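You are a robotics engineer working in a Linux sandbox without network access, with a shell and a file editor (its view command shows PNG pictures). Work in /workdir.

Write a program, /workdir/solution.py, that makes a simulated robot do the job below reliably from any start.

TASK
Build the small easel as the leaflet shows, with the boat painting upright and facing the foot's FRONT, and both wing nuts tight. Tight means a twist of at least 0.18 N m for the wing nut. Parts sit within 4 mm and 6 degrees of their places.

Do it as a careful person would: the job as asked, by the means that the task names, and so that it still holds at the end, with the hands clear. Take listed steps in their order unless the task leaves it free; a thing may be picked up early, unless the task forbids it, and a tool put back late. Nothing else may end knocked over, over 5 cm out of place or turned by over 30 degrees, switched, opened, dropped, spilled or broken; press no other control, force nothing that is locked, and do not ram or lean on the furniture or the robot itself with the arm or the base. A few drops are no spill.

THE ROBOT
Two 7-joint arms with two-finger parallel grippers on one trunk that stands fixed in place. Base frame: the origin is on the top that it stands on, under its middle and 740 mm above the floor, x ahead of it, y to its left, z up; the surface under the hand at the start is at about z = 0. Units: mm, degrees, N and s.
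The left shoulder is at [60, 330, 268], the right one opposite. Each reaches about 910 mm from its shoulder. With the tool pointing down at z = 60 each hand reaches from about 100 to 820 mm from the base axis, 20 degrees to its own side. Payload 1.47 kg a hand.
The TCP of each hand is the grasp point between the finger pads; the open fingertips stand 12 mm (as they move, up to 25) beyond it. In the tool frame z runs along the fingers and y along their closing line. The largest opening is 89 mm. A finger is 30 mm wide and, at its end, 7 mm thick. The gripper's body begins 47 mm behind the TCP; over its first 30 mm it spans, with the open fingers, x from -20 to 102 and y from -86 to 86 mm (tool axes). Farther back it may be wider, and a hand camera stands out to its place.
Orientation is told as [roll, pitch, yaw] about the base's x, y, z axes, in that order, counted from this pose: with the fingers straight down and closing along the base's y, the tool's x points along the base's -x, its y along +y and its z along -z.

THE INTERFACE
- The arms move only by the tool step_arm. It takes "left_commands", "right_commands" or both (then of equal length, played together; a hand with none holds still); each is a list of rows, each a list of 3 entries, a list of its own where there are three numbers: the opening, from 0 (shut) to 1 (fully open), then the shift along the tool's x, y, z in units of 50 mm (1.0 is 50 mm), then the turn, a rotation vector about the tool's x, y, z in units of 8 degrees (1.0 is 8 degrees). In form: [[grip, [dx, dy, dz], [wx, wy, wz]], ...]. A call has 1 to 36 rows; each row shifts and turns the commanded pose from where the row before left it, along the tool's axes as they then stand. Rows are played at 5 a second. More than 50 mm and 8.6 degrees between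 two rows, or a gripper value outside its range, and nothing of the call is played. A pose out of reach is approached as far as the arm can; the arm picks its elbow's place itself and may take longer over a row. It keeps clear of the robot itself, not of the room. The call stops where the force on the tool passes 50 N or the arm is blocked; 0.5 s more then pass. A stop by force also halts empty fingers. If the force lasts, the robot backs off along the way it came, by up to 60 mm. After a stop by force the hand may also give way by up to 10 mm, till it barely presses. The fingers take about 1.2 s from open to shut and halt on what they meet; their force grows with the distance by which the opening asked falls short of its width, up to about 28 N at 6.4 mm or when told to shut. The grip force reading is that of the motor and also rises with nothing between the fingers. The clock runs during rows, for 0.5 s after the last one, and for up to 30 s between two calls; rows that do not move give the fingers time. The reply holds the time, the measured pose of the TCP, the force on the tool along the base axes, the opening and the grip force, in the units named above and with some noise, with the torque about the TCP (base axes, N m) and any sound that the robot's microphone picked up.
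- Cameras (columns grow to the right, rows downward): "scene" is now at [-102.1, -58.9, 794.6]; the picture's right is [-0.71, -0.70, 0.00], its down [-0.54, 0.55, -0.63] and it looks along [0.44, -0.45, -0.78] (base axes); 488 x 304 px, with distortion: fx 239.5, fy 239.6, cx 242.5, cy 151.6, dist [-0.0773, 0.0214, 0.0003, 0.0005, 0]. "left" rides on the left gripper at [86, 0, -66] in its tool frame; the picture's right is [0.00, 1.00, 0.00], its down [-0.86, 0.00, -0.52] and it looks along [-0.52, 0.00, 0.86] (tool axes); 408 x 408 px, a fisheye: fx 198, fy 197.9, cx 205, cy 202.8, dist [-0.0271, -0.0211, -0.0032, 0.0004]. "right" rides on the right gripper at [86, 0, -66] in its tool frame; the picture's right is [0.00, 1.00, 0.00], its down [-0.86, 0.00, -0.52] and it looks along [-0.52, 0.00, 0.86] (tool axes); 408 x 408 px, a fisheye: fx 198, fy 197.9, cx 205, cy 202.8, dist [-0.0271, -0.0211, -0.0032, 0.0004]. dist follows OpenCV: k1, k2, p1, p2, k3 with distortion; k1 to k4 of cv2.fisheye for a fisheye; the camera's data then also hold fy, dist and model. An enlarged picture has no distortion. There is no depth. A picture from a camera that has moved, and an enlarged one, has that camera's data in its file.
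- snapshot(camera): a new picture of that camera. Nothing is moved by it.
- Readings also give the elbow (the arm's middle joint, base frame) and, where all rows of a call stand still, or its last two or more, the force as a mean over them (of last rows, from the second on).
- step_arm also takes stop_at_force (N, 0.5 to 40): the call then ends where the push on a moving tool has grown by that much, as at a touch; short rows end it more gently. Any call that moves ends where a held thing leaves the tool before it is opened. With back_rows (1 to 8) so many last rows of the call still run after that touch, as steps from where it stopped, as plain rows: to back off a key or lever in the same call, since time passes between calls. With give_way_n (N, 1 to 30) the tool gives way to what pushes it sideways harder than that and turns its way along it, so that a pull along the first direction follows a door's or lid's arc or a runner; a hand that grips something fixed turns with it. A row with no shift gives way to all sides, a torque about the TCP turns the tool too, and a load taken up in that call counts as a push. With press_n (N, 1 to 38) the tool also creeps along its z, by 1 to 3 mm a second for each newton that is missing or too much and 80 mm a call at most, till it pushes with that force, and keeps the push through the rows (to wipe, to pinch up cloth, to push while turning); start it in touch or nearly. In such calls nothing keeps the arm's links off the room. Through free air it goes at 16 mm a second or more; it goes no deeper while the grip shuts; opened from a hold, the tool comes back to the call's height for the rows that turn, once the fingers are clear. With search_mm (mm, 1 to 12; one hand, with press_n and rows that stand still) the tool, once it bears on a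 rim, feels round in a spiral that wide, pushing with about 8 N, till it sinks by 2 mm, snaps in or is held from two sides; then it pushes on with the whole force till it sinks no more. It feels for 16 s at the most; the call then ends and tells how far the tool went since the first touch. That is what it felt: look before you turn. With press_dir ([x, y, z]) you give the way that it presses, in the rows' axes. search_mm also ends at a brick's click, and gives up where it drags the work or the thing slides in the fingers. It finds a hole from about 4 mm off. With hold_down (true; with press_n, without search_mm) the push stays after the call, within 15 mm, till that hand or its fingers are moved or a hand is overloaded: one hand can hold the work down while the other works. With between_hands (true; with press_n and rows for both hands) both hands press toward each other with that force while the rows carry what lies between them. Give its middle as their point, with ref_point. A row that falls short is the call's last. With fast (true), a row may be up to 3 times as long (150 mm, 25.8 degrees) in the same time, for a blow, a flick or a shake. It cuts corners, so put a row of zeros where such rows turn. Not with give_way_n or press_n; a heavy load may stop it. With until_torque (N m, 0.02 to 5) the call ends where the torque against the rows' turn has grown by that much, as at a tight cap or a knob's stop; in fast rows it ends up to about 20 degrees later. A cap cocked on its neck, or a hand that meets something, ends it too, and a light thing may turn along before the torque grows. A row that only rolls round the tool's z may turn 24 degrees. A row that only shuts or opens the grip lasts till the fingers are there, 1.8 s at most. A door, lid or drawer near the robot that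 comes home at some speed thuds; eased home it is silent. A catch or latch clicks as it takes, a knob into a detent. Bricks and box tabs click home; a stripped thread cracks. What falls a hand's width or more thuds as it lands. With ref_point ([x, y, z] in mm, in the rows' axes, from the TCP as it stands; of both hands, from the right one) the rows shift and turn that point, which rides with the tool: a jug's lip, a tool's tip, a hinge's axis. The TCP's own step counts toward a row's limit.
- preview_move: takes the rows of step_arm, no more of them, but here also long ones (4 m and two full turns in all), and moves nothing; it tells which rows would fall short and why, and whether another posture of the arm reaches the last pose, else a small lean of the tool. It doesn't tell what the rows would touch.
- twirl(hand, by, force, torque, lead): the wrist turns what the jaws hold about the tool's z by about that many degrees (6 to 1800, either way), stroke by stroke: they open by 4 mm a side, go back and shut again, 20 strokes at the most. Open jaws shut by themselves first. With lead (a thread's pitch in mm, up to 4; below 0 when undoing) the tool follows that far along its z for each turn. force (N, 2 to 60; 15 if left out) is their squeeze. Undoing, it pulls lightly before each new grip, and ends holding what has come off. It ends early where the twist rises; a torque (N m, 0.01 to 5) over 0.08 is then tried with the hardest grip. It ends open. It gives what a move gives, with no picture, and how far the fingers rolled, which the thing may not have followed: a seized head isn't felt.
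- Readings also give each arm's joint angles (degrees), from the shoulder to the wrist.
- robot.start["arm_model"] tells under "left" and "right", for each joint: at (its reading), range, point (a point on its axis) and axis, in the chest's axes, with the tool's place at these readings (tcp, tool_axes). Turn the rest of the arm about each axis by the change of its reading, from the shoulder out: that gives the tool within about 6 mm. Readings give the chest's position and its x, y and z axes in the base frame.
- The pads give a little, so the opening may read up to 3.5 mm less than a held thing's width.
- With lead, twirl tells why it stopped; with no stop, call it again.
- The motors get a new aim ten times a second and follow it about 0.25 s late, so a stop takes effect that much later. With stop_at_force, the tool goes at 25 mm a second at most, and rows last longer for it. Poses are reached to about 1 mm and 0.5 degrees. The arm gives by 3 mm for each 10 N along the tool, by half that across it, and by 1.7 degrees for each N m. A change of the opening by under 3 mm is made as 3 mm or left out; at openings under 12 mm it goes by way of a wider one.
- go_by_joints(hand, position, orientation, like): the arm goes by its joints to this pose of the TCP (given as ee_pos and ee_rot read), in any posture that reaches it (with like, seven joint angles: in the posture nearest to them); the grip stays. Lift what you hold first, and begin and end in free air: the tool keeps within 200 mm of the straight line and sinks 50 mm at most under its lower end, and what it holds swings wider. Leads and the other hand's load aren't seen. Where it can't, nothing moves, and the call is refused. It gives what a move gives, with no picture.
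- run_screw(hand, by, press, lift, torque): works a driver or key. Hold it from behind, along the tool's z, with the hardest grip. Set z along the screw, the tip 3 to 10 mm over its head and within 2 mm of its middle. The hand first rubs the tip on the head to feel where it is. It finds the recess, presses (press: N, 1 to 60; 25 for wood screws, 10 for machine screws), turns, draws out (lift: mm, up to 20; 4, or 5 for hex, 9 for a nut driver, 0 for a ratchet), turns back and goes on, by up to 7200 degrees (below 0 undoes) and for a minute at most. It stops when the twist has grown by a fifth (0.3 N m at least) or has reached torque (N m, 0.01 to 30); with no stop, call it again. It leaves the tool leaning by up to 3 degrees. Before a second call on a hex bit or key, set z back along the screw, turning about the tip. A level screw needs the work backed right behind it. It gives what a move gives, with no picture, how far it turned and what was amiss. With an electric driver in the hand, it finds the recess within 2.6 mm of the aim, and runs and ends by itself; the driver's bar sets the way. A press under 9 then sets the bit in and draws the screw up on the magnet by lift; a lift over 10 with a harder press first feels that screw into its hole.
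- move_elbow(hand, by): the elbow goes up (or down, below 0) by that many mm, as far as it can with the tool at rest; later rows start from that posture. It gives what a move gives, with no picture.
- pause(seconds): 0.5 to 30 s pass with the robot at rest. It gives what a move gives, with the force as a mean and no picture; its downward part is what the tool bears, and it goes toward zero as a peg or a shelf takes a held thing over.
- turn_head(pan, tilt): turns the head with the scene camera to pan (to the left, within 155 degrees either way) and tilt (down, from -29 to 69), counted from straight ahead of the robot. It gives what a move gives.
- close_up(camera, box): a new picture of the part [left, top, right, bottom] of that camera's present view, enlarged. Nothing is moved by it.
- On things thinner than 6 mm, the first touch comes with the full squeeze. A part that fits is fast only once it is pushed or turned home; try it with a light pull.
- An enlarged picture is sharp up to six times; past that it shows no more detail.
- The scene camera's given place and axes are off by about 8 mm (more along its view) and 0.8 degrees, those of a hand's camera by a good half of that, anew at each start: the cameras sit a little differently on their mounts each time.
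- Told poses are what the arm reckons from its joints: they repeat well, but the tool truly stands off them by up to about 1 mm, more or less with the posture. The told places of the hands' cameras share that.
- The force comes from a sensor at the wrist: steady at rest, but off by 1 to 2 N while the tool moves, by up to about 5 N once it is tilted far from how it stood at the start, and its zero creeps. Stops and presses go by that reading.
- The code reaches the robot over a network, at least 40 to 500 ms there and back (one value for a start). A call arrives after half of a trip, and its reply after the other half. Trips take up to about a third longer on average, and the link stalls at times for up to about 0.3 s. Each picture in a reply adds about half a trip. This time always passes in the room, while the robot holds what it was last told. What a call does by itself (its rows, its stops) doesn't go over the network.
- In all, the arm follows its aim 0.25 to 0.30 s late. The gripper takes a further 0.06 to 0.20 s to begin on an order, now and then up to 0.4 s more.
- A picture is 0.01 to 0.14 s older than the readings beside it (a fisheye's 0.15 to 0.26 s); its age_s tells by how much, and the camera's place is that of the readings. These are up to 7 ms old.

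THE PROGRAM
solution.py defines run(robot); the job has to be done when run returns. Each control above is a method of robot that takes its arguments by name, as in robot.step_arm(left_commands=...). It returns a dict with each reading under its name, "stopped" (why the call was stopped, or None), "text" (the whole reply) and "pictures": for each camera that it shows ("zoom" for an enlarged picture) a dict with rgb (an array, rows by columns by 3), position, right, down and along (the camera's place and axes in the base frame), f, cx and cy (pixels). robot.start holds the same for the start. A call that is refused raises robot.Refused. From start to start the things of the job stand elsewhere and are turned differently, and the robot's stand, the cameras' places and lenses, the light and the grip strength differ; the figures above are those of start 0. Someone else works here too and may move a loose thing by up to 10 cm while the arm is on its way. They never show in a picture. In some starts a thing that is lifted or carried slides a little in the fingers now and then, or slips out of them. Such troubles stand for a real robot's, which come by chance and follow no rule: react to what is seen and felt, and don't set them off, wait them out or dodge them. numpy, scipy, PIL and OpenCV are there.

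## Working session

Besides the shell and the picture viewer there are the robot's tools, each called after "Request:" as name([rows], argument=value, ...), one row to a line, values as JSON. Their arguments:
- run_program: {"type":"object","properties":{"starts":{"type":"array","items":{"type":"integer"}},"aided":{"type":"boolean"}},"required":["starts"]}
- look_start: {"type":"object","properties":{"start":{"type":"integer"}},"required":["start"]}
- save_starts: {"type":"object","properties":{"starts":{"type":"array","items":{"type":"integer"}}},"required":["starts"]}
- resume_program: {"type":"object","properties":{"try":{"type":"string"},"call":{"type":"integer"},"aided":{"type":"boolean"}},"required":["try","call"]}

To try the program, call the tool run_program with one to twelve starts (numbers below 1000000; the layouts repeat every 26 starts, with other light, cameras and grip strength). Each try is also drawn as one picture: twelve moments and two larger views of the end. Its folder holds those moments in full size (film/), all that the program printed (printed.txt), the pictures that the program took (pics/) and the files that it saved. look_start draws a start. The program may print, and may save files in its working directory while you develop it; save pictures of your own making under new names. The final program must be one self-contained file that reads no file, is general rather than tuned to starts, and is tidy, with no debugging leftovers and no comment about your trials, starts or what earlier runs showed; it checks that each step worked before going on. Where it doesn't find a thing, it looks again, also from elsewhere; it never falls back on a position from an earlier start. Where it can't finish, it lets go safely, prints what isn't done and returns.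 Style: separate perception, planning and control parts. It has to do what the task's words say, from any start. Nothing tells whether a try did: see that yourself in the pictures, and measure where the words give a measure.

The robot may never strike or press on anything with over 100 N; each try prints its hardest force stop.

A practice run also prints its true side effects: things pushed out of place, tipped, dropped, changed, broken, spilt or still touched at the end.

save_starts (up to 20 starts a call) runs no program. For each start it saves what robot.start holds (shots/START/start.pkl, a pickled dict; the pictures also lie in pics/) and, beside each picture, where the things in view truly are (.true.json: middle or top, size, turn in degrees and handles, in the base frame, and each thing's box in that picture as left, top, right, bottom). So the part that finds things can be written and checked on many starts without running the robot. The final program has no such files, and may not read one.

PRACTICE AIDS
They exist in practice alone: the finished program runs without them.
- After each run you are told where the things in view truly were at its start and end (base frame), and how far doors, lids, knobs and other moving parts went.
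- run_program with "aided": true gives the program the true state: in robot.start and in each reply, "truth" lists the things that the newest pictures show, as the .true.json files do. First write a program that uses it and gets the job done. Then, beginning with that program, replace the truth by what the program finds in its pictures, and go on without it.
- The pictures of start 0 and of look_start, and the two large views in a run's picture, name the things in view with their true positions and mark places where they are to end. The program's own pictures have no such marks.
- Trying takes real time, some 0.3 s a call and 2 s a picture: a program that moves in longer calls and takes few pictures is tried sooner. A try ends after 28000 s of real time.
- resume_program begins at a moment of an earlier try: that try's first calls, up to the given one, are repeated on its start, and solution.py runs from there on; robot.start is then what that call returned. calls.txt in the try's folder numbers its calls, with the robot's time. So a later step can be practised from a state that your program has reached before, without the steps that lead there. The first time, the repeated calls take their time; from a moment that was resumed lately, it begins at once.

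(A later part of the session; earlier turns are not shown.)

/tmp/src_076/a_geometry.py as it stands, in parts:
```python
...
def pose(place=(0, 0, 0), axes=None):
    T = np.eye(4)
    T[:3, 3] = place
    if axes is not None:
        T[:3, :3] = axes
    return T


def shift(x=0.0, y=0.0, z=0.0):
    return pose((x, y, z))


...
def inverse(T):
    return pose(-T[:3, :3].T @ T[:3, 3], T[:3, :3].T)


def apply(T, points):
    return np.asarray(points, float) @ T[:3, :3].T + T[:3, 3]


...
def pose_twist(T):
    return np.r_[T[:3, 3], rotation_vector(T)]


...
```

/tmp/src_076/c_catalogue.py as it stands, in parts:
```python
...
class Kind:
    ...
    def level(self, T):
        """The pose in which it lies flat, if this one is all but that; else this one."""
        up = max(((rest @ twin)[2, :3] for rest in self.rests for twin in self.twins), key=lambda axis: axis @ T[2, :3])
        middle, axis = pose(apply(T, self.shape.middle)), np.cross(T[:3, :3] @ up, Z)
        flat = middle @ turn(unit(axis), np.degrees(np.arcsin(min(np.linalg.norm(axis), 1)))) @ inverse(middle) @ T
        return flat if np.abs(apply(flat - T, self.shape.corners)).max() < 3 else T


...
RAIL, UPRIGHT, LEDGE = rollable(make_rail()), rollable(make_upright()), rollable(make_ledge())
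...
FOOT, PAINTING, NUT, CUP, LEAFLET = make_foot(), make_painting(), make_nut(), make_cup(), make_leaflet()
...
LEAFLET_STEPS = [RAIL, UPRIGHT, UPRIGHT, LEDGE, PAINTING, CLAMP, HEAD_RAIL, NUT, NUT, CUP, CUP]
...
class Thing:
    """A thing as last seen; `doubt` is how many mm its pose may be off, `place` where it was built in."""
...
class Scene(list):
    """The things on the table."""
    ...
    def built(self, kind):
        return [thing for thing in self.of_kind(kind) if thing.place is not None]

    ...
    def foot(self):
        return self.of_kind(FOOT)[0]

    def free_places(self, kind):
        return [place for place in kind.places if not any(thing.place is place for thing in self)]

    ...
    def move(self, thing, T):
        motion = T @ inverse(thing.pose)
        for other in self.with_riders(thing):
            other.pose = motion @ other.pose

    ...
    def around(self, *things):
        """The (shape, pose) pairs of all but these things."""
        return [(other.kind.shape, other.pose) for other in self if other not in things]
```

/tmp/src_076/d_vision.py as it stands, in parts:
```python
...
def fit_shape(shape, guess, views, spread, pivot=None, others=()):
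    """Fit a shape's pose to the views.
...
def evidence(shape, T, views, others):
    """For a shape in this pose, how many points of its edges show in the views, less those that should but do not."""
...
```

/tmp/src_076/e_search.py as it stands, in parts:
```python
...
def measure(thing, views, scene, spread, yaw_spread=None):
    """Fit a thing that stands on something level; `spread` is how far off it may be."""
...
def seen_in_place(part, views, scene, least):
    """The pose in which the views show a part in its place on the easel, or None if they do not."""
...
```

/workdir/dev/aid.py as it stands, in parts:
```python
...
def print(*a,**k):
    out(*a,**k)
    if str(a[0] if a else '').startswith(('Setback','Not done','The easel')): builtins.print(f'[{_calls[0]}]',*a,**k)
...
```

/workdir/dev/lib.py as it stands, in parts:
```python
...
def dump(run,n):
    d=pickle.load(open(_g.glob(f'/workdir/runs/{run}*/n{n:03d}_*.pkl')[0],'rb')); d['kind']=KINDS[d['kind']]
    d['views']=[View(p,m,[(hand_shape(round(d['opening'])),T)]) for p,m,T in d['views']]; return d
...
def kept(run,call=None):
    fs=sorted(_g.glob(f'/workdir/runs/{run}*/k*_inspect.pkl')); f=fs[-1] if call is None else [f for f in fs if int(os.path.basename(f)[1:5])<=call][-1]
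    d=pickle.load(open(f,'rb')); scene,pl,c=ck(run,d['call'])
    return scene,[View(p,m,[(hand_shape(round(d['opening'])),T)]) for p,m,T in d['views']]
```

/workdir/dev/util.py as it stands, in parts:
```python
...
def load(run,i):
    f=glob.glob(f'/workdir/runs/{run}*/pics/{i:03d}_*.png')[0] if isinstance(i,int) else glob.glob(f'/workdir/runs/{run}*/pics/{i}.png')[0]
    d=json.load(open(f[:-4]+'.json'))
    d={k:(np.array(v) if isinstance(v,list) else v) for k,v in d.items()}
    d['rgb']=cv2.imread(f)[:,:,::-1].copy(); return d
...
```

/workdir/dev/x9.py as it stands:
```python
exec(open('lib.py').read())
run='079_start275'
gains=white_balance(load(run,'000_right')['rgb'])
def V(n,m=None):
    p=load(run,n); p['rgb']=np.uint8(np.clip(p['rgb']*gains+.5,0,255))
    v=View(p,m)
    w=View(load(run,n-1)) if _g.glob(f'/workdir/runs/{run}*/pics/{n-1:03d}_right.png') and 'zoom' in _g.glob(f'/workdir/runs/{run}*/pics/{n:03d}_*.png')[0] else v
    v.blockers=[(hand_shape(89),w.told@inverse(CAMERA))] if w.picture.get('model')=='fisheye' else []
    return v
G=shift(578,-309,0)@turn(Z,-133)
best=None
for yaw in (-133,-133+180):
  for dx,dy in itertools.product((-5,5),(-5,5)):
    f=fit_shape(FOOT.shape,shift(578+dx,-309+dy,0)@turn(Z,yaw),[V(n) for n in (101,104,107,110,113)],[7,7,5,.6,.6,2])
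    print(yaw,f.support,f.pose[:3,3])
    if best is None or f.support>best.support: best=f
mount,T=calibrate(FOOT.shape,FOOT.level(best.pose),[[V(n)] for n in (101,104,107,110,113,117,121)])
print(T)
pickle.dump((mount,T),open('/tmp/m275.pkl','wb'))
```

```bash
cd /workdir/dev; ls ../runs/079_start275/pics/*.png | xargs -n1 basename | sed -n 20,50p | tr '\n' ' '; sed -n 15,75p src/j_job.py; grep -n "def make_painting" -A22 src/c_catalogue.py
```

```text
069_right.png 070_zoom.png 074_right.png 075_zoom.png 080_right.png 081_zoom.png 084_right.png 086_zoom.png 090_right.png 091_zoom.png 095_right.png 096_zoom.png 1003_right.png 1006_right.png 1009_right.png 1012_right.png 1016_right.png 1017_zoom.png 101_right.png 1020_right.png 1024_right.png 1027_right.png 1028_zoom.png 102_zoom.png 1032_right.png 1035_right.png 1038_right.png 1042_right.png 1045_right.png 1049_right.png 1050_zoom.png class Builder(Scout):
    """Puts the easel together, part by part."""

    def __init__(self, robot):
        super().__init__(robot)
        self.tight = []

    def sockets(self, kind, place):
        """The built things that a part goes onto, each with the point of it that the part meets first."""
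        if kind in (RAIL, UPRIGHT):
            points = along_x((-SPAN, SPAN), 55, 28) if kind is RAIL else [place[:3, 3] + 22 * Z]
            return [(self.scene.foot, np.array(points))]
        if kind in (PAINTING, CUP):
            ledge, = self.scene.built(LEDGE)
            points = along_x((-SPAN, SPAN), -3, 12) if kind is PAINTING else [(place[0, 3], -3, 12)]
            return [(ledge, np.array(points))]
        return [(upright, np.array([(0, 0, 222)])) for upright in self.scene.built(UPRIGHT)
                if kind is not NUT or upright.place[0, 3] == place[0, 3]]

    def aim(self, place, target):
        """Look at the sockets from both sides, the part in hand, and tell the pose that the part is to take."""
        arm, kind = self.arm, self.held.kind
        sockets = self.sockets(kind, place)
        turned = pose(axes=(inverse(self.scene.foot.pose) @ target)[:3, :3])
        entry = kind.waiting(target) @ self.hold.tool
        obstacles = self.planner.obstacles([self.held])
        spots = [apply(host.pose, point) + box_corners(box(-20, 20, -20, 20, -20, 14))
                 for host, points in sockets for point in points]
        views = []
        for side in (1, -1):
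            for offset, rise in itertools.product(ASIDE[kind], (10, -8)):
                aside = raised(entry, rise) @ shift(y=side * offset)
                if self.planner.is_open(line(arm.tool, aside), arm.posture, self.bulk, obstacles):
                    self.glide(aside)
                    views += self.pictures(*spots, wide=False)
                    break
        self.glide(entry)
        views = views or self.pictures(*spots, wide=False)
        seen = []
        for host, points in sockets:
            pivot = pose(apply(host.pose, points).mean(0))
            shape = SOCKET_SHAPES.get(host.kind, host.kind.shape)
            others = self.scene.around(host, self.held)
            fit = fit_shape(shape, host.pose, views, [2.5, 2.5, 1, 0.3, 0.3, 0.8], pivot, others)
            note('socket', host, fit, views, pivot, shape)  # DEV
            if fit.support < 0.4:
                raise Setback(f'the {host.kind.name} is not where it was')
            seen += list(apply(fit.pose, points))
            self.scene.move(host, host.kind.level(fit.pose))
        meant = np.vstack([apply(np.eye(4) if host.place is None else host.place, points) for host, points in sockets])
        if len(seen) == 2:
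            yaw = bearing(seen[1] - seen[0]) - bearing(meant[1] - meant[0])
        else:
            yaw = bearing((sockets[0][0] if kind is not NUT else self.scene.foot).pose[:3, 0])
        frame = pose(np.mean(seen, 0)) @ turn(Z, yaw) @ pose(-meant.mean(0))
        return frame @ place @ turned

    def prepare(self):
        """Move whatever lies awkwardly for the steps to come."""
        for _ in range(8):
            transfer = self.planner.preparation()
216:def make_painting():
217-    shape = Shape(warm=False).add_blocks([box(-80, 80, -8, 8, 0, 120)])
218-    grasps = pinches(along_x((0, 15, -15, 30, -30), 0, 110), Y, 16, (0, -10, 10, -20, 20, -30, 30), (12, 6))
219-    return Kind('painting', shape, [np.eye(4), ON_BACK, ON_FACE], places=[shift(0, -21.5, 56)], grasps=grasps,
220-                travel=12, stand_off=28, play=(0.2, 0.9))
221-
222-
223-def make_clamp():
224-    shape = Shape().add_blocks([box(-95, 95, -23, 23, 8, 22), box(-40, 40, -21, -17, 0, 8), box(-40, 40, 2, 6, 0, 8)],
225-                               both_sides(box(59.3, 80.7, 1.3, 16.7, 8, 22)))
226-    return Kind('canvas clamp', shape, [shift(), UPSIDE_DOWN, ON_FACE, ON_BACK], places=[shift(0, -14, 168)],
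227-                grasps=pinches(along_x((0, 15, -15), 0, 15), Y, 46, LEANS, (10, 5)),
228-                carries=pinches(along_x((45, -45, 75, -75), 0, 15), Y, 46, LEANS, (7,), 4),
229-                flips=[shift(z=30) @ turn(Y, 180)], travel=76)
230-
231-
232-def make_head_rail():
233-    shape = Shape().add_blocks([box(-92, 92, -12, 12, 0, 12)])
234-    for x in (-SPAN, SPAN):
235-        shape.add_circle(4, 12, 1, -1, x).add_circle(4, 0, -1, -1, x)
236-    return Kind('head rail', shape, [np.eye(4), ON_FACE], HALF_TURN, [shift(0, UPRIGHT_Y, 221)],
237-                pinches(along_x((0, 20, -20), 0, 6), Y, 24, LEANS, (4.5, 0, -4)),
238-                pinches(along_x((45, -45, 75, -75), 0, 6), Y, 24, LEANS, (4.5, 0), 4), travel=24)
```

```bash
cd /workdir/dev; ls ../runs/079_start275/pics/1[0-3]?_*.png | xargs -n1 basename | tr '\n' ' '; sed -n 1,12p ../runs/079_start275/calls.txt
```

```text
101_right.png 102_zoom.png 109_right.png 110_zoom.png 117_right.png 118_zoom.png 123_zoom.png 126_zoom.png 130_zoom.png 133_zoom.png 137_zoom.png 1 0.9 s step_arm
2 4.5 s step_arm
3 6.1 s go_by_joints
4 7.8 s go_by_joints
5 9.5 s go_by_joints
6 11.9 s step_arm
7 12.9 s step_arm
8 14.8 s go_by_joints
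9 16.7 s go_by_joints
10 17.9 s pause
11 18.2 s snapshot
12 19.9 s go_by_joints
```

```bash
cd /workdir/dev; ls ../runs/079_start275/pics/1[2-6]?_*.png | xargs -n1 basename | tr '\n' ' '; sed -i 's/(101,104,107,110,113,117,121)/(123,126,130,133,137,141,145)/; s/(101,104,107,110,113)/(123,126,130,133,137)/' x9.py
```

```text
123_zoom.png 126_zoom.png 130_zoom.png 133_zoom.png 137_zoom.png 141_zoom.png 146_zoom.png 152_right.png 153_zoom.png 162_zoom.png 168_right.png 
```

```bash
cd /workdir/dev; sed -i 's/141,145/141,146/' x9.py; python x9.py
```

```text
-133 0.4321997417133018 [ 577.42 -311.6    -3.9 ]
-133 0.42574257425742573 [ 579.06 -310.34   -3.12]
-133 0.4253218884120172 [ 577.46 -311.57   -3.94]
-133 0.4274019819043516 [ 579.   -310.43   -3.18]
47 0.25052988554472233 [ 576.28 -310.85   -3.87]
47 0.23458387235877534 [ 580.43 -311.26   -2.95]
47 0.23197625106022052 [ 576.75 -310.93   -4.15]
47 0.24194915254237287 [ 577.55 -308.96   -3.26]
calib 7 [-0.07 -2.03 -7.04 -0.47 -0.03  0.08  0.71  0.76  3.37  0.06 -0.01  0.02] [0.2 0.2 0.3 0.3 0.8 0.6 0.4] [np.float64(0.98), np.float64(0.93), np.float64(0.95), np.float64(0.96), np.float64(0.96), np.float64(0.91), np.float64(0.95)]
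[[  -0.68    0.73   -0.    577.98]
 [  -0.73   -0.68   -0.   -310.98]
 [  -0.     -0.      1.     -0.54]
 [   0.      0.      0.      1.  ]]
```

```bash
cd /workdir/dev; cat > x8.py <<'E'
exec(open('x9.py').read().split('G=shift')[0])
mount,T=pickle.load(open('/tmp/m275.pkl','rb'))
def mk(upto):
    scene=Scene([Thing(FOOT,FOOT.level(T),.5)])
    for kind in LEAFLET_STEPS[:upto]:
        pl=scene.free_places(kind)[0]; scene.append(Thing(kind,scene.foot.pose@pl,.5,pl))
    return scene
SETS=[(703,709,715),(774,780,785),(910,916,921),(984,990,995),(1055,1061,1067)]
def views_of(s): return [V(n+k,mount) for n in s for k in (0,1)]
if __name__=='__main__':
  for s in SETS:
    scene=mk(9); views=views_of(s)
    fit=measure(scene.foot,views,scene,4); scene.move(scene.foot,FOOT.level(fit.pose)); print(s,fit.support,fit.pose[:3,3])
    for part in list(scene)[1:]:
        seen=seen_in_place(part,views,scene,.35)
        if seen is not None: part.pose=scene.foot.pose@part.place if part.kind is UPRIGHT else seen
        if part.kind is PAINTING:
            seat=scene.foot.pose@part.place
            for x in (0,-8,8,-16,16):
                f=fit_shape(PAINTING.shape,seat@shift(x=x),views,[1.5,1.5,1.5,.7,.7,1],others=scene.around(part))
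                print('     ',x,round(f.support,2),round(f.merit,2),f.points,round(f.support*f.merit*f.points),pose_twist(inverse(seat)@f.pose).round(1))
E
python x8.py | grep -v "final \(back\|upr\|head\|wing\)"
```

```text
(703, 709, 715) 0.9376947040498442 [ 576.92 -309.01   -0.7 ]
final ledge 6 0.89 2102 [-0.1  0.4  0.4 -0.3 -0.  -0.2] False
final painting 6 0.8 466 [-5.4  1.9  0.5  0.1 -0.2 -2.6] False
      0 0.81 0.48 392 152 [-0.8 -0.9 -0.   0.  -0.1  0.2]
      -8 0.8 0.45 466 169 [-5.4  1.9  0.5  0.1 -0.2 -2.6]
      8 0.68 0.43 404 120 [ 1.2  1.8  0.  -0.1  0.2  0.3]
      -16 0.57 0.32 289 53 [-11.4  -3.8  -0.    0.2   0.1  -1.1]
      16 0.45 0.22 305 31 [16.9  1.7  1.2  0.2 -0.6 -0.1]
final canvas clamp 6 0.85 1191 [ 0.1  0.2  0.4  0.   0.1 -0.3] False
(774, 780, 785) 0.9447040498442367 [ 576.9  -308.77   -0.74]
final ledge 6 0.9 2122 [-0.1  0.5  0.2 -0.2 -0.  -0.2] False
final painting 6 0.89 418 [-0.7 -0.7 -0.2  0.1 -0.   0.3] False
      0 0.89 0.47 418 175 [-0.7 -0.7 -0.2  0.1 -0.   0.3]
      -8 0.82 0.43 470 165 [-5.3  1.9  0.5  0.1 -0.2 -2.6]
      8 0.63 0.41 439 114 [ 1.5  1.6  0.6 -0.2  0.2  0.2]
      -16 0.54 0.3 293 47 [-11.7  -4.   -0.1   0.2   0.1  -1.1]
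      16 0.36 0.2 246 18 [16.1  1.1  0.7  0.1 -0.4  0.1]
final canvas clamp 6 0.85 1192 [ 0.2  0.3  0.2  0.   0.1 -0.3] False
(910, 916, 921) 0.9417701863354038 [ 577.5  -308.25   -0.71]
final ledge 6 0.89 2091 [-0.1  0.4  0.3 -0.3 -0.1  0.1] False
final painting 6 0.8 463 [-5.4  2.1  0.4  0.  -0.1 -2.3] False
      0 0.83 0.47 396 156 [-0.8 -0.6 -0.   0.  -0.1  0.4]
      -8 0.8 0.44 463 164 [-5.4  2.1  0.4  0.  -0.1 -2.3]
      8 0.61 0.4 375 91 [ 1.3  1.6 -0.  -0.1  0.1  0.3]
      -16 0.51 0.29 268 40 [-11.7  -3.8  -0.    0.1   0.   -0.7]
      16 0.39 0.2 293 22 [16.9  1.6  1.2  0.2 -0.7  0.3]
final canvas clamp 6 0.83 1178 [ 0.2  0.1  0.2 -0.   0.1  0.1] False
(984, 990, 995) 0.9329173166926678 [ 577.61 -308.18   -0.61]
final ledge 6 0.9 2110 [-0.1  0.4  0.4 -0.3 -0.   0.1] False
final painting 6 0.8 466 [-5.4  2.1  0.5  0.  -0.1 -2.3] False
      0 0.83 0.46 385 146 [-0.5 -0.4 -0.   0.1 -0.2  0.6]
      -8 0.8 0.43 466 163 [-5.4  2.1  0.5  0.  -0.1 -2.3]
      8 0.68 0.39 387 102 [ 1.4  1.6 -0.  -0.1  0.1  0.5]
      -16 0.55 0.31 276 47 [-11.4  -3.6  -0.    0.1  -0.1  -0.8]
      16 0.37 0.19 238 17 [16.   0.7  0.4 -0.1 -0.3  0.1]
final canvas clamp 6 0.83 1180 [ 0.2  0.   0.3 -0.   0.1  0. ] False
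(1055, 1061, 1067) 0.9283489096573209 [ 577.51 -308.32   -0.69]
final ledge 6 0.9 2095 [-0.1  0.4  0.4 -0.3 -0.1  0.1] False
final painting 6 0.87 403 [-0.7 -0.4 -0.  -0.  -0.   0.5] False
      0 0.87 0.46 403 161 [-0.7 -0.4 -0.  -0.  -0.   0.5]
      -8 0.76 0.44 441 148 [-5.3  2.2  0.3  0.  -0.2 -2.5]
      8 0.7 0.43 402 120 [ 1.2  1.6 -0.  -0.2  0.   0.5]
      -16 0.57 0.31 285 50 [-11.7  -3.8  -0.    0.1   0.   -0.9]
      16 0.35 0.17 215 13 [16.   0.6  0.1 -0.  -0.4  0. ]
final canvas clamp 6 0.84 1178 [ 0.2  0.1  0.2 -0.   0.1  0. ] False
```

```bash
cd /workdir/dev; ls /workdir/runs/*/k*_inspect.pkl | wc -l; cat > x7.py <<'E'
exec(open('x8.py').read().split("if __name__")[0])
cases=[]
for s in SETS:
    scene=mk(9); views=views_of(s); cases.append(('275',scene,views))
fs=sorted(_g.glob('/workdir/runs/07[0-6]*/k*_inspect.pkl'))
byrun={}
for f in fs: byrun[f.split('/')[3]]=f
for r in list(byrun)[-26:]:
    try: scene,views=kept(r)
    except Exception as e: print(r,e); continue
    if scene.built(PAINTING): cases.append((r,scene,views))
res=[]
for name,scene,views in cases:
    fit=measure(scene.foot,views,scene,4); scene.move(scene.foot,FOOT.level(fit.pose))
    part,=scene.built(PAINTING); seat=scene.foot.pose@part.place; others=scene.around(part)
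    row=[]
    for dx in (0,7,-7):
      for spread in ([1.5,1.5,1.5,.7,.7,1],[2,.5,.5,.2,.2,.15]):
        pv=pose(apply(seat,PAINTING.shape.middle),seat[:3,:3]) if spread[0]==2 else None
        fits=[fit_shape(PAINTING.shape,seat@shift(x=x+dx),views,spread,pv,others=others) for x in (0,-8,8,-16,16)]
        row.append([(f.support,f.merit,f.points,evidence(PAINTING.shape,f.pose,views,others),*pose_twist(inverse(seat)@f.pose)) for f in fits])
    row=np.array(row); res.append(row)
    pick=lambda a,k:a[np.argmax(k)]
    out(name,*[' | %.1f %.1f %.1f (%.2f)'%(pick(a,a[:,0]*a[:,1]*a[:,2])[4],pick(a,a[:,0]*a[:,1])[4],pick(a,a[:,3])[4],pick(a,a[:,0]*a[:,1]*a[:,2])[0]) for a in row],flush=True)
pickle.dump(res,open('/tmp/x7.pkl','wb'))
E
timeout 570 python x7.py
```

```text
327
275  | -0.7 -0.7 1.7 (0.87)  | -0.9 -0.9 0.4 (0.87)  | 1.0 -0.9 1.0 (0.71)  | -0.9 -0.9 -0.9 (0.86)  | -0.5 -0.5 -0.5 (0.92)  | -1.1 -1.1 0.9 (0.89)
275  | -0.7 -0.7 1.6 (0.90)  | -1.0 -1.0 0.8 (0.89)  | 1.0 -0.8 1.0 (0.72)  | -0.9 -0.9 -0.4 (0.91)  | -1.3 -0.7 -0.7 (0.86)  | -1.1 -1.1 0.9 (0.91)
275  | -5.2 -0.8 1.5 (0.83)  | -0.8 -0.8 0.6 (0.82)  | 1.1 -0.9 1.1 (0.73)  | -0.9 -0.9 -0.2 (0.82)  | -1.2 -0.6 -1.2 (0.85)  | -0.8 -0.8 1.1 (0.82)
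275  | -5.1 -0.7 -5.1 (0.83)  | -0.8 -0.8 0.8 (0.82)  | 1.1 -0.6 1.1 (0.70)  | -0.9 -0.9 0.4 (0.81)  | -0.2 -0.2 -0.2 (0.82)  | -0.8 -0.8 1.0 (0.81)
275  | -0.6 -0.6 1.5 (0.90)  | -0.7 -0.7 0.7 (0.83)  | 1.1 -0.7 1.1 (0.70)  | -0.7 -0.7 0.3 (0.83)  | -1.2 -0.3 -1.2 (0.86)  | -0.6 -0.6 1.0 (0.83)
074_start213  | 0.2 0.2 0.2 (0.79)  | 0.2 0.2 0.2 (0.81)  | 0.9 0.9 0.4 (0.84)  | 0.3 0.3 0.3 (0.82)  | 0.6 0.6 0.6 (0.82)  | 0.4 0.4 0.4 (0.81)
074_start214  | 0.1 0.1 0.1 (0.91)  | -0.3 -0.3 -0.6 (0.93)  | -0.6 -0.6 -0.6 (0.92)  | -0.3 -0.6 -0.6 (0.93)  | 0.5 0.5 -1.2 (0.90)  | -0.6 -0.6 -0.6 (0.91)
075_start215  | -1.1 -1.1 5.9 (0.92)  | -1.4 -1.4 -1.4 (0.91)  | -1.1 -1.1 5.2 (0.92)  | -1.1 -1.1 -1.4 (0.91)  | -1.0 -1.4 6.2 (0.92)  | -1.4 -1.4 -1.4 (0.92)
075_start216  | -0.4 -0.4 -0.4 (0.91)  | -0.2 -0.2 -0.2 (0.88)  | -0.5 -0.5 -0.5 (0.90)  | -0.3 -0.3 -0.3 (0.87)  | -0.4 -0.4 -0.4 (0.90)  | -0.2 -0.2 -0.2 (0.88)
075_start217  | -0.3 -0.3 -0.3 (0.85)  | -0.4 -0.4 -0.4 (0.81)  | -0.4 -0.4 -0.4 (0.85)  | -0.5 -0.5 -0.5 (0.81)  | -0.2 -0.2 -0.2 (0.85)  | -0.3 -0.3 -0.3 (0.81)
075_start218  | -0.1 -0.1 -0.1 (0.94)  | 0.2 0.2 0.6 (0.94)  | -0.2 -0.2 -0.2 (0.93)  | 0.1 0.1 0.5 (0.94)  | -0.1 -0.1 -0.1 (0.94)  | 0.3 0.3 0.3 (0.94)
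075_start219  | -1.0 -1.0 -1.0 (0.93)  | -1.0 -1.0 -0.6 (0.93)  | -1.2 -1.2 -1.2 (0.93)  | -0.7 -0.7 -0.7 (0.92)  | -0.9 -0.9 -0.9 (0.93)  | -1.2 -0.9 -0.9 (0.93)
075_start220  | -0.7 -0.7 -0.7 (0.93)  | -0.3 -0.3 -0.3 (0.92)  | -1.0 -1.0 -1.0 (0.92)  | -0.4 -0.4 -1.0 (0.92)  | -0.3 -0.3 -0.3 (0.93)  | -0.3 -0.3 -0.3 (0.92)
075_start221  | -0.6 -0.6 -0.6 (0.88)  | -0.4 -0.4 -1.0 (0.87)  | -1.3 -1.3 -1.3 (0.83)  | -0.2 -0.6 -0.2 (0.80)  | -2.2 -2.2 -2.2 (0.93)  | -0.5 -0.5 -0.5 (0.88)
075_start222  | -1.8 -1.8 -1.8 (0.87)  | -1.8 -2.0 1.8 (0.85)  | -2.1 -2.1 -2.1 (0.91)  | -1.9 -2.0 -0.3 (0.86)  | -1.7 -2.3 -1.7 (0.86)  | -2.0 -2.0 1.9 (0.90)
075_start223  | -1.4 -1.4 -1.4 (0.94)  | -1.8 -1.8 0.1 (0.83)  | -1.4 -1.4 0.4 (0.90)  | -1.8 -1.8 -1.8 (0.84)  | -1.3 -1.3 -1.3 (0.90)  | -1.8 -1.8 -1.8 (0.83)
075_start224  | 0.4 0.4 -1.3 (0.93)  | 0.7 0.5 -0.1 (0.88)  | 0.0 0.0 0.0 (0.87)  | 0.4 0.4 -0.5 (0.89)  | 0.3 0.3 -0.6 (0.93)  | 0.5 0.5 -0.1 (0.89)
075_start225  | 0.9 0.9 0.9 (0.93)  | 0.9 0.9 0.9 (0.92)  | 0.8 0.8 0.8 (0.92)  | 0.8 0.8 0.6 (0.93)  | 0.9 0.9 0.9 (0.93)  | 0.7 0.7 0.7 (0.92)
075_start226  | -1.2 -1.2 -1.2 (0.94)  | -1.2 -1.2 -1.0 (0.94)  | -1.2 -1.2 0.9 (0.94)  | -1.2 -1.2 -1.0 (0.94)  | -1.6 -1.6 -1.6 (0.97)  | -1.1 -1.1 -1.1 (0.94)
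076_start237  | -0.5 -0.5 2.0 (0.75)  | -0.8 -0.8 1.1 (0.82)  | -0.6 -0.6 1.8 (0.79)  | -0.3 -1.0 -0.3 (0.74)  | -0.5 -2.4 -0.5 (0.74)  | -0.8 -0.8 -0.5 (0.82)
076_start242  | -0.2 -0.2 -0.2 (0.89)  | -0.4 -0.4 -0.0 (0.86)  | -0.2 -0.2 -0.2 (0.89)  | -0.2 -0.2 0.1 (0.89)  | -0.1 -0.1 -1.4 (0.89)  | -0.1 -0.4 -0.1 (0.89)
076_start243  | -0.8 -0.8 -0.8 (0.84)  | -0.2 -0.6 -0.2 (0.79)  | -0.9 -0.9 0.4 (0.85)  | -0.2 -0.2 -0.2 (0.80)  | -0.4 -0.4 -0.4 (0.83)  | -0.2 -0.5 -0.2 (0.79)
076_start244  | -0.4 -0.4 -0.4 (0.97)  | -0.2 -0.2 0.0 (0.97)  | -0.5 -0.5 -0.5 (0.97)  | -0.2 -0.2 0.0 (0.97)  | -0.4 -0.4 -0.4 (0.97)  | -0.2 -0.2 -0.2 (0.97)
076_start245  | -0.5 -0.5 -0.5 (0.99)  | -0.3 -0.3 0.3 (0.99)  | -0.8 -0.8 -0.8 (0.98)  | 0.2 0.2 -0.5 (0.97)  | -0.3 -0.3 -2.8 (0.99)  | -0.1 -0.1 0.3 (0.99)
076_start246  | -0.5 -0.5 -0.5 (0.97)  | -0.6 -0.6 -0.3 (0.97)  | -0.6 -0.6 -0.6 (0.97)  | -0.6 -0.6 -0.3 (0.97)  | -0.3 -0.3 -0.3 (0.97)  | -0.5 -0.5 -0.3 (0.97)
076_start247  | -2.8 -2.8 -2.8 (0.93)  | -2.5 -2.5 -0.3 (0.90)  | -3.3 -3.3 -3.3 (0.93)  | -2.6 -2.6 -0.5 (0.90)  | -2.8 -2.8 -2.8 (0.93)  | -2.5 -2.5 -0.3 (0.90)
076_start249  | 0.6 0.6 1.6 (0.91)  | 0.4 0.4 0.2 (0.83)  | 0.3 0.3 1.5 (0.93)  | 0.4 0.8 0.4 (0.84)  | 0.6 0.6 0.6 (0.90)  | 0.5 0.5 0.3 (0.83)
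076_start250  | -1.4 -1.4 -2.0 (0.94)  | -1.4 -1.4 -1.1 (0.93)  | -1.5 -1.5 -2.5 (0.94)  | -1.6 -1.4 -1.4 (0.95)  | -1.3 -1.3 -1.3 (0.91)  | -1.6 -1.6 -1.6 (0.95)
076_start252  | -0.4 -0.4 -0.4 (0.93)  | -0.4 -0.4 -0.4 (0.92)  | -0.7 -0.7 -0.7 (0.93)  | -0.4 -0.4 -0.4 (0.92)  | -0.3 -0.3 -1.6 (0.93)  | -0.3 -0.3 -0.3 (0.90)
076_start254  | 0.9 0.9 0.9 (0.90)  | 1.5 1.5 1.5 (0.90)  | 0.5 0.5 0.5 (0.88)  | 1.5 1.5 0.2 (0.90)  | 1.8 1.8 -1.3 (0.90)  | 1.6 1.6 1.0 (0.90)
076_start257  | 0.0 0.0 -1.8 (0.95)  | 1.4 1.4 1.4 (0.90)  | -0.1 -0.1 -2.4 (0.95)  | 1.3 1.3 1.3 (0.90)  | -0.5 -0.5 -0.5 (0.96)  | 1.4 1.4 1.4 (0.91)
```

```bash
cd /workdir; cat runs/079_start282/printed.txt; cat dev/sheet.py; grep -n "" runs/079_start282/calls.txt | wc -l; ls runs/079_start282/pics/*.png | wc -l
```

```text
Setback: the ledge does not go down into its place.
Setback: out of place: upright.
The easel is built, and both wing nuts are tight.
import cv2,glob,numpy as np,os,sys
run,a,b=sys.argv[1],int(sys.argv[2]),int(sys.argv[3]); size=int(sys.argv[4]) if len(sys.argv)>4 else 220; pat=sys.argv[5] if len(sys.argv)>5 else ''
num=lambda f:int(os.path.basename(f).split('_')[0])
fs=[f for f in sorted(glob.glob(f'/workdir/runs/{run}/pics/*{pat}.png'),key=num) if a<=num(f)<=b]
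print(len(fs)); n=1980//size; ims=[]
for f in fs[:n*n]:
    im=cv2.resize(cv2.imread(f),(size,size),interpolation=cv2.INTER_AREA); cv2.putText(im,str(num(f)),(4,18),0,.6,(0,0,255),2); ims.append(im)
while len(ims)%n: ims.append(ims[0]*0)
cv2.imwrite('/workdir/dev/o.png',np.vstack([np.hstack(ims[i:i+n]) for i in range(0,len(ims),n)]))
1037
220
```

```bash
cd /workdir; sed -n 76,256p dev/src/j_job.py; grep -v "go_by_joints\|pause\|snapshot\|close_up" runs/079_start282/calls.txt | awk '{printf "%s:%s ",$1,$4}' | cut -c1-100; python dev/sheet.py 079_start282 250 520 200
```

```text
            if transfer is None:
                break
            with self.wary_of(transfer):
                self.move(transfer)

    @contextlib.contextmanager
    def wary_of(self, transfer):
        """If the transfer fails, make the planner a little shy of its grasp."""
        ends = [T @ transfer.grasp.tool for T in (transfer.thing.pose, transfer.target)]
        try:
            yield
        except Setback:
            self.planner.shunned += [(tool, 0.45) for tool in ends]
            raise

    def build_in(self, kind):
        if not self.scene.loose(kind):
            raise Setback(f'no loose {kind.name} is in sight')
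        transfer = self.planner.next_fitting(kind)
        if transfer is None or transfer.cost > Planner.AWKWARD:
            self.prepare()
            transfer = self.planner.next_fitting(kind)
        if transfer is None:
            raise Setback(f'the arm has no way to fit the {kind.name}')
        thing, place = transfer.thing, nearest_place(self.scene, kind, transfer.target)
        note('plan', kind.name, transfer.grasp.cost, transfer.cost, transfer.opening, transfer.hover.round(), transfer.entry.round())  # DEV
        with self.wary_of(transfer):
            self.take(transfer)
            self.travel(transfer.entry)
            target = self.aim(place, transfer.target)
            self.measure_hold()
            idle_torque = self.arm.torque[2]
            target = self.lower(target)
        if kind is NUT:
            centre = apply(self.arm.aim, inverse(self.hold.tool)[:3, 3] * [1, 0, 1])
            target = pose((*centre[:2], target[2, 3])) @ turn(Z, bearing(thing.pose[:3, 0]))
        thing.pose, thing.place, thing.doubt = target, place, 0.5
        self.held = None
        if kind is NUT:
            self.fasten(thing, idle_torque)
        self.release(42 if kind is NUT else 8)
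        self.confirm(thing)

    def sink(self, T, beyond):
        """Lower the held part to so far beyond this pose, or till it touches; tells how far above the pose it is."""
        tool = T @ self.hold.tool
        self.arm.glide(raised(tool, -beyond), step=5, stop_at_force=6)
        self.arm.rest()
        self.check_hold()
        return self.arm.tool[2, 3] - tool[2, 3]

    def tip_in(self, seat):
        """Start the back rail in its close slots edge first, if there is room to tip it.

        Tells where its seat is then, and how far above that the rail hangs.
        """
        arm, foot = self.arm, self.scene.foot
        obstacles = self.planner.obstacles([self.held, foot])
        sides = [side for side in (1, -1)
                 if self.planner.is_open(tipping(seat, side) @ self.hold.tool, arm.posture, self.bulk, obstacles)]
        for side, along in itertools.product(sides[:1], (0, 0.6, -0.6, 1.2, -1.2, 1.8, -1.8)):
            over, dipped, *righting = tipping(seat @ shift(x=along), side)
            arm.hold_at(over @ self.hold.tool)
            short = self.sink(dipped, 0)
            note('dip', side, along, short)  # DEV
            if short < 1.5:
                arm.follow(np.array(righting) @ self.hold.tool, stop_at_force=8)
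                pushed = pose((*righting[-1][:2, 3], seat[2, 3]), seat[:3, :3])
                self.scene.move(foot, pushed @ inverse(seat) @ foot.pose)
                return pushed, righting[-1][2, 3] - seat[2, 3]
            self.glide(over @ self.hold.tool)
            self.measure_hold()
        return seat, RAIL.travel + 4

    def lower(self, target):
        """Lower the held part onto its seat and tell its pose; where it lands on a rim, feel round in a spiral."""
        arm, kind = self.arm, self.held.kind
        across = unit(arm.tool[:3, 1] * [1, 1, 0])
        self.way_out = [raised(target, kind.travel + 22) @ self.hold.tool, kind.waiting(target) @ self.hold.tool]
        self.glide(self.way_out[0])
        target, height = self.tip_in(target) if kind is RAIL else (target, kind.travel + 4)
        for k in range(12):
            ahead, aside = np.sqrt(k) * np.array([np.cos(2.4 * k), np.sin(2.4 * k)]) * kind.play
            tried = pose(ahead * np.cross(across, Z) + aside * across) @ target @ turn(Z, 0.3 * ((k + 1) % 3 - 1))
            arm.hold_at(raised(tried, height) @ self.hold.tool)
            left = self.sink(tried, 4)
            note('down', pose_twist(inverse(target) @ self.held.pose), arm.force, arm.torque)  # DEV
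            if left < min(4, kind.travel / 2):
                self.glide(raised(arm.aim, arm.tool[2, 3] - arm.aim[2, 3]))
                self.measure_hold()
                return target
            self.glide(raised(arm.aim, 4))
            if kind is UPRIGHT and abs(left - kind.travel) < 5:
                # The touch tells how far down the tenon reaches, so that the picture can tell how it has swung.
                self.hold, left = replace(self.hold, tool=raised(self.hold.tool, left - kind.travel)), kind.travel
                self.measure_hold(SWINGS)
            else:
                self.measure_hold()
            height = left + 4
        raise Setback(f'the {kind.name} does not go down into its place')

    def fasten(self, nut, idle_torque):
        """Run the gripped nut down its stud, half a turn at a time, and tighten it."""
        for _ in range(24):
            if self.arm.roll > LAST_ROLL - 10:
                self.grip_anew(nut)
            if self.turn_on(nut) and self.tighten(nut, idle_torque):
                self.tight.append(nut)
                return
        raise Setback('a wing nut does not come tight')

    def screw(self, nut, angle):
        """Reckon where a nut is after it was turned clockwise by the angle."""
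        lowest = (self.scene.foot.pose @ nut.place)[2, 3] - THREAD
        nut.pose = raised(nut.pose @ turn(Z, -angle), max(-PITCH * angle / 360, lowest - nut.pose[2, 3]))

    def turn_on(self, nut):
        """Turn the gripped nut as far as the wrist goes; tells whether it came to bear before that."""
        arm = self.arm
        axis, roll = pose(nut.pose[:3, 3]), arm.roll
        angles = np.linspace(0, LAST_ROLL - roll, int((LAST_ROLL - roll) / 8) + 2)[1:]
        tools = [axis @ turn(Z, -angle) @ inverse(axis) @ arm.aim for angle in angles]
        stopped = arm.follow(tools, press_n=3, until_torque=0.07)
        self.screw(nut, arm.roll - roll)
        note('stroke', arm.tool[2, 3] - (nut.pose @ NUT.grasps[0].tool)[2, 3], arm.force, arm.torque, arm.roll, bool(stopped))  # DEV
        return bool(stopped)

    def grip_anew(self, nut):
        """Let go of the nut, turn back by half a turn and grip its wings again; higher up if the hub is caught."""
        arm = self.arm
        arm.jaws(46)
        upright = pose(nut.pose[:3, 3] + (NUT.grasps[0].tool[2, 3] + 0.8) * Z, TOOL_DOWN)
        tool = upright @ turn(Z, bearing(-X) - bearing(arm.aim[:3, 0]))
        arm.aim = raised(arm.aim, arm.tool[2, 3] - arm.aim[2, 3])
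        if arm.follow([tool @ turn(Z, -angle) for angle in range(0, 181, 20)]):
            raise Setback('the fingers met something beside the wing nut')
        for _ in range(3):
            arm.jaws(0)
            if abs(arm.opening - NUT.grasps[0].width) < 2.5:
                return
            note('hub', arm.opening)  # DEV
            arm.jaws(46)
            nut.pose = raised(nut.pose, 2)
            self.glide(raised(arm.aim, 2))
        raise Setback('the wings of the nut are not between the fingers')

    def tighten(self, nut, idle_torque):
        """Turn the nut on in small steps, pressing down so that the easel stays put; tells whether it came tight."""
        arm = self.arm
        arm.aim, roll, twist = arm.tool, arm.roll, 0
        arm.play([arm.row()] * 6, press_n=10)
        while twist < TIGHT and arm.roll < roll + 60 and not arm.follow([arm.aim @ turn(Z, 2.5)]):
            arm.rest()
            twist = arm.torque[2] - idle_torque
            note('tighten', arm.force, arm.torque, arm.roll, arm.opening)  # DEV
        self.screw(nut, arm.roll - roll)
        arm.aim = raised(arm.aim, arm.tool[2, 3] - arm.aim[2, 3] - 0.3 * arm.force[2])
        self.glide(raised(arm.aim, 3))
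        return twist >= TIGHT

    def refasten(self, nut):
        """Take hold again of a nut that was left slack on its stud, and fasten it."""
        transfer = self.planner.regripping(nut)
        if transfer is None:
            raise Setback('the arm has no way to a slack wing nut')
        self.reach_round(transfer)
        idle_torque = self.arm.torque[2]
        self.arm.jaws(0)
        nut.pose, nut.doubt = pose((*self.arm.aim[:2, 3], nut.pose[2, 3])) @ turn(Z, bearing(self.arm.aim[:3, 0])), 0.5
        self.fasten(nut, idle_torque)
        self.release(42)

    def confirm(self, part):
        """See that a part which was just let go has stayed in its place; if in doubt, look from all round."""
        placed = part.pose
        seen = self.sight(part, self.arm.tool[:3, 3])
        distance, part.pose = apart(placed, part.pose)[0], placed
        note('confirm', seen, distance)  # DEV
        if not seen or distance > 3:
            self.inspect_easel()

1:step_arm 2:step_arm 5:step_arm 6:step_arm 7:step_arm 111:step_arm 115:step_arm 116:step_arm 118:st
52
```

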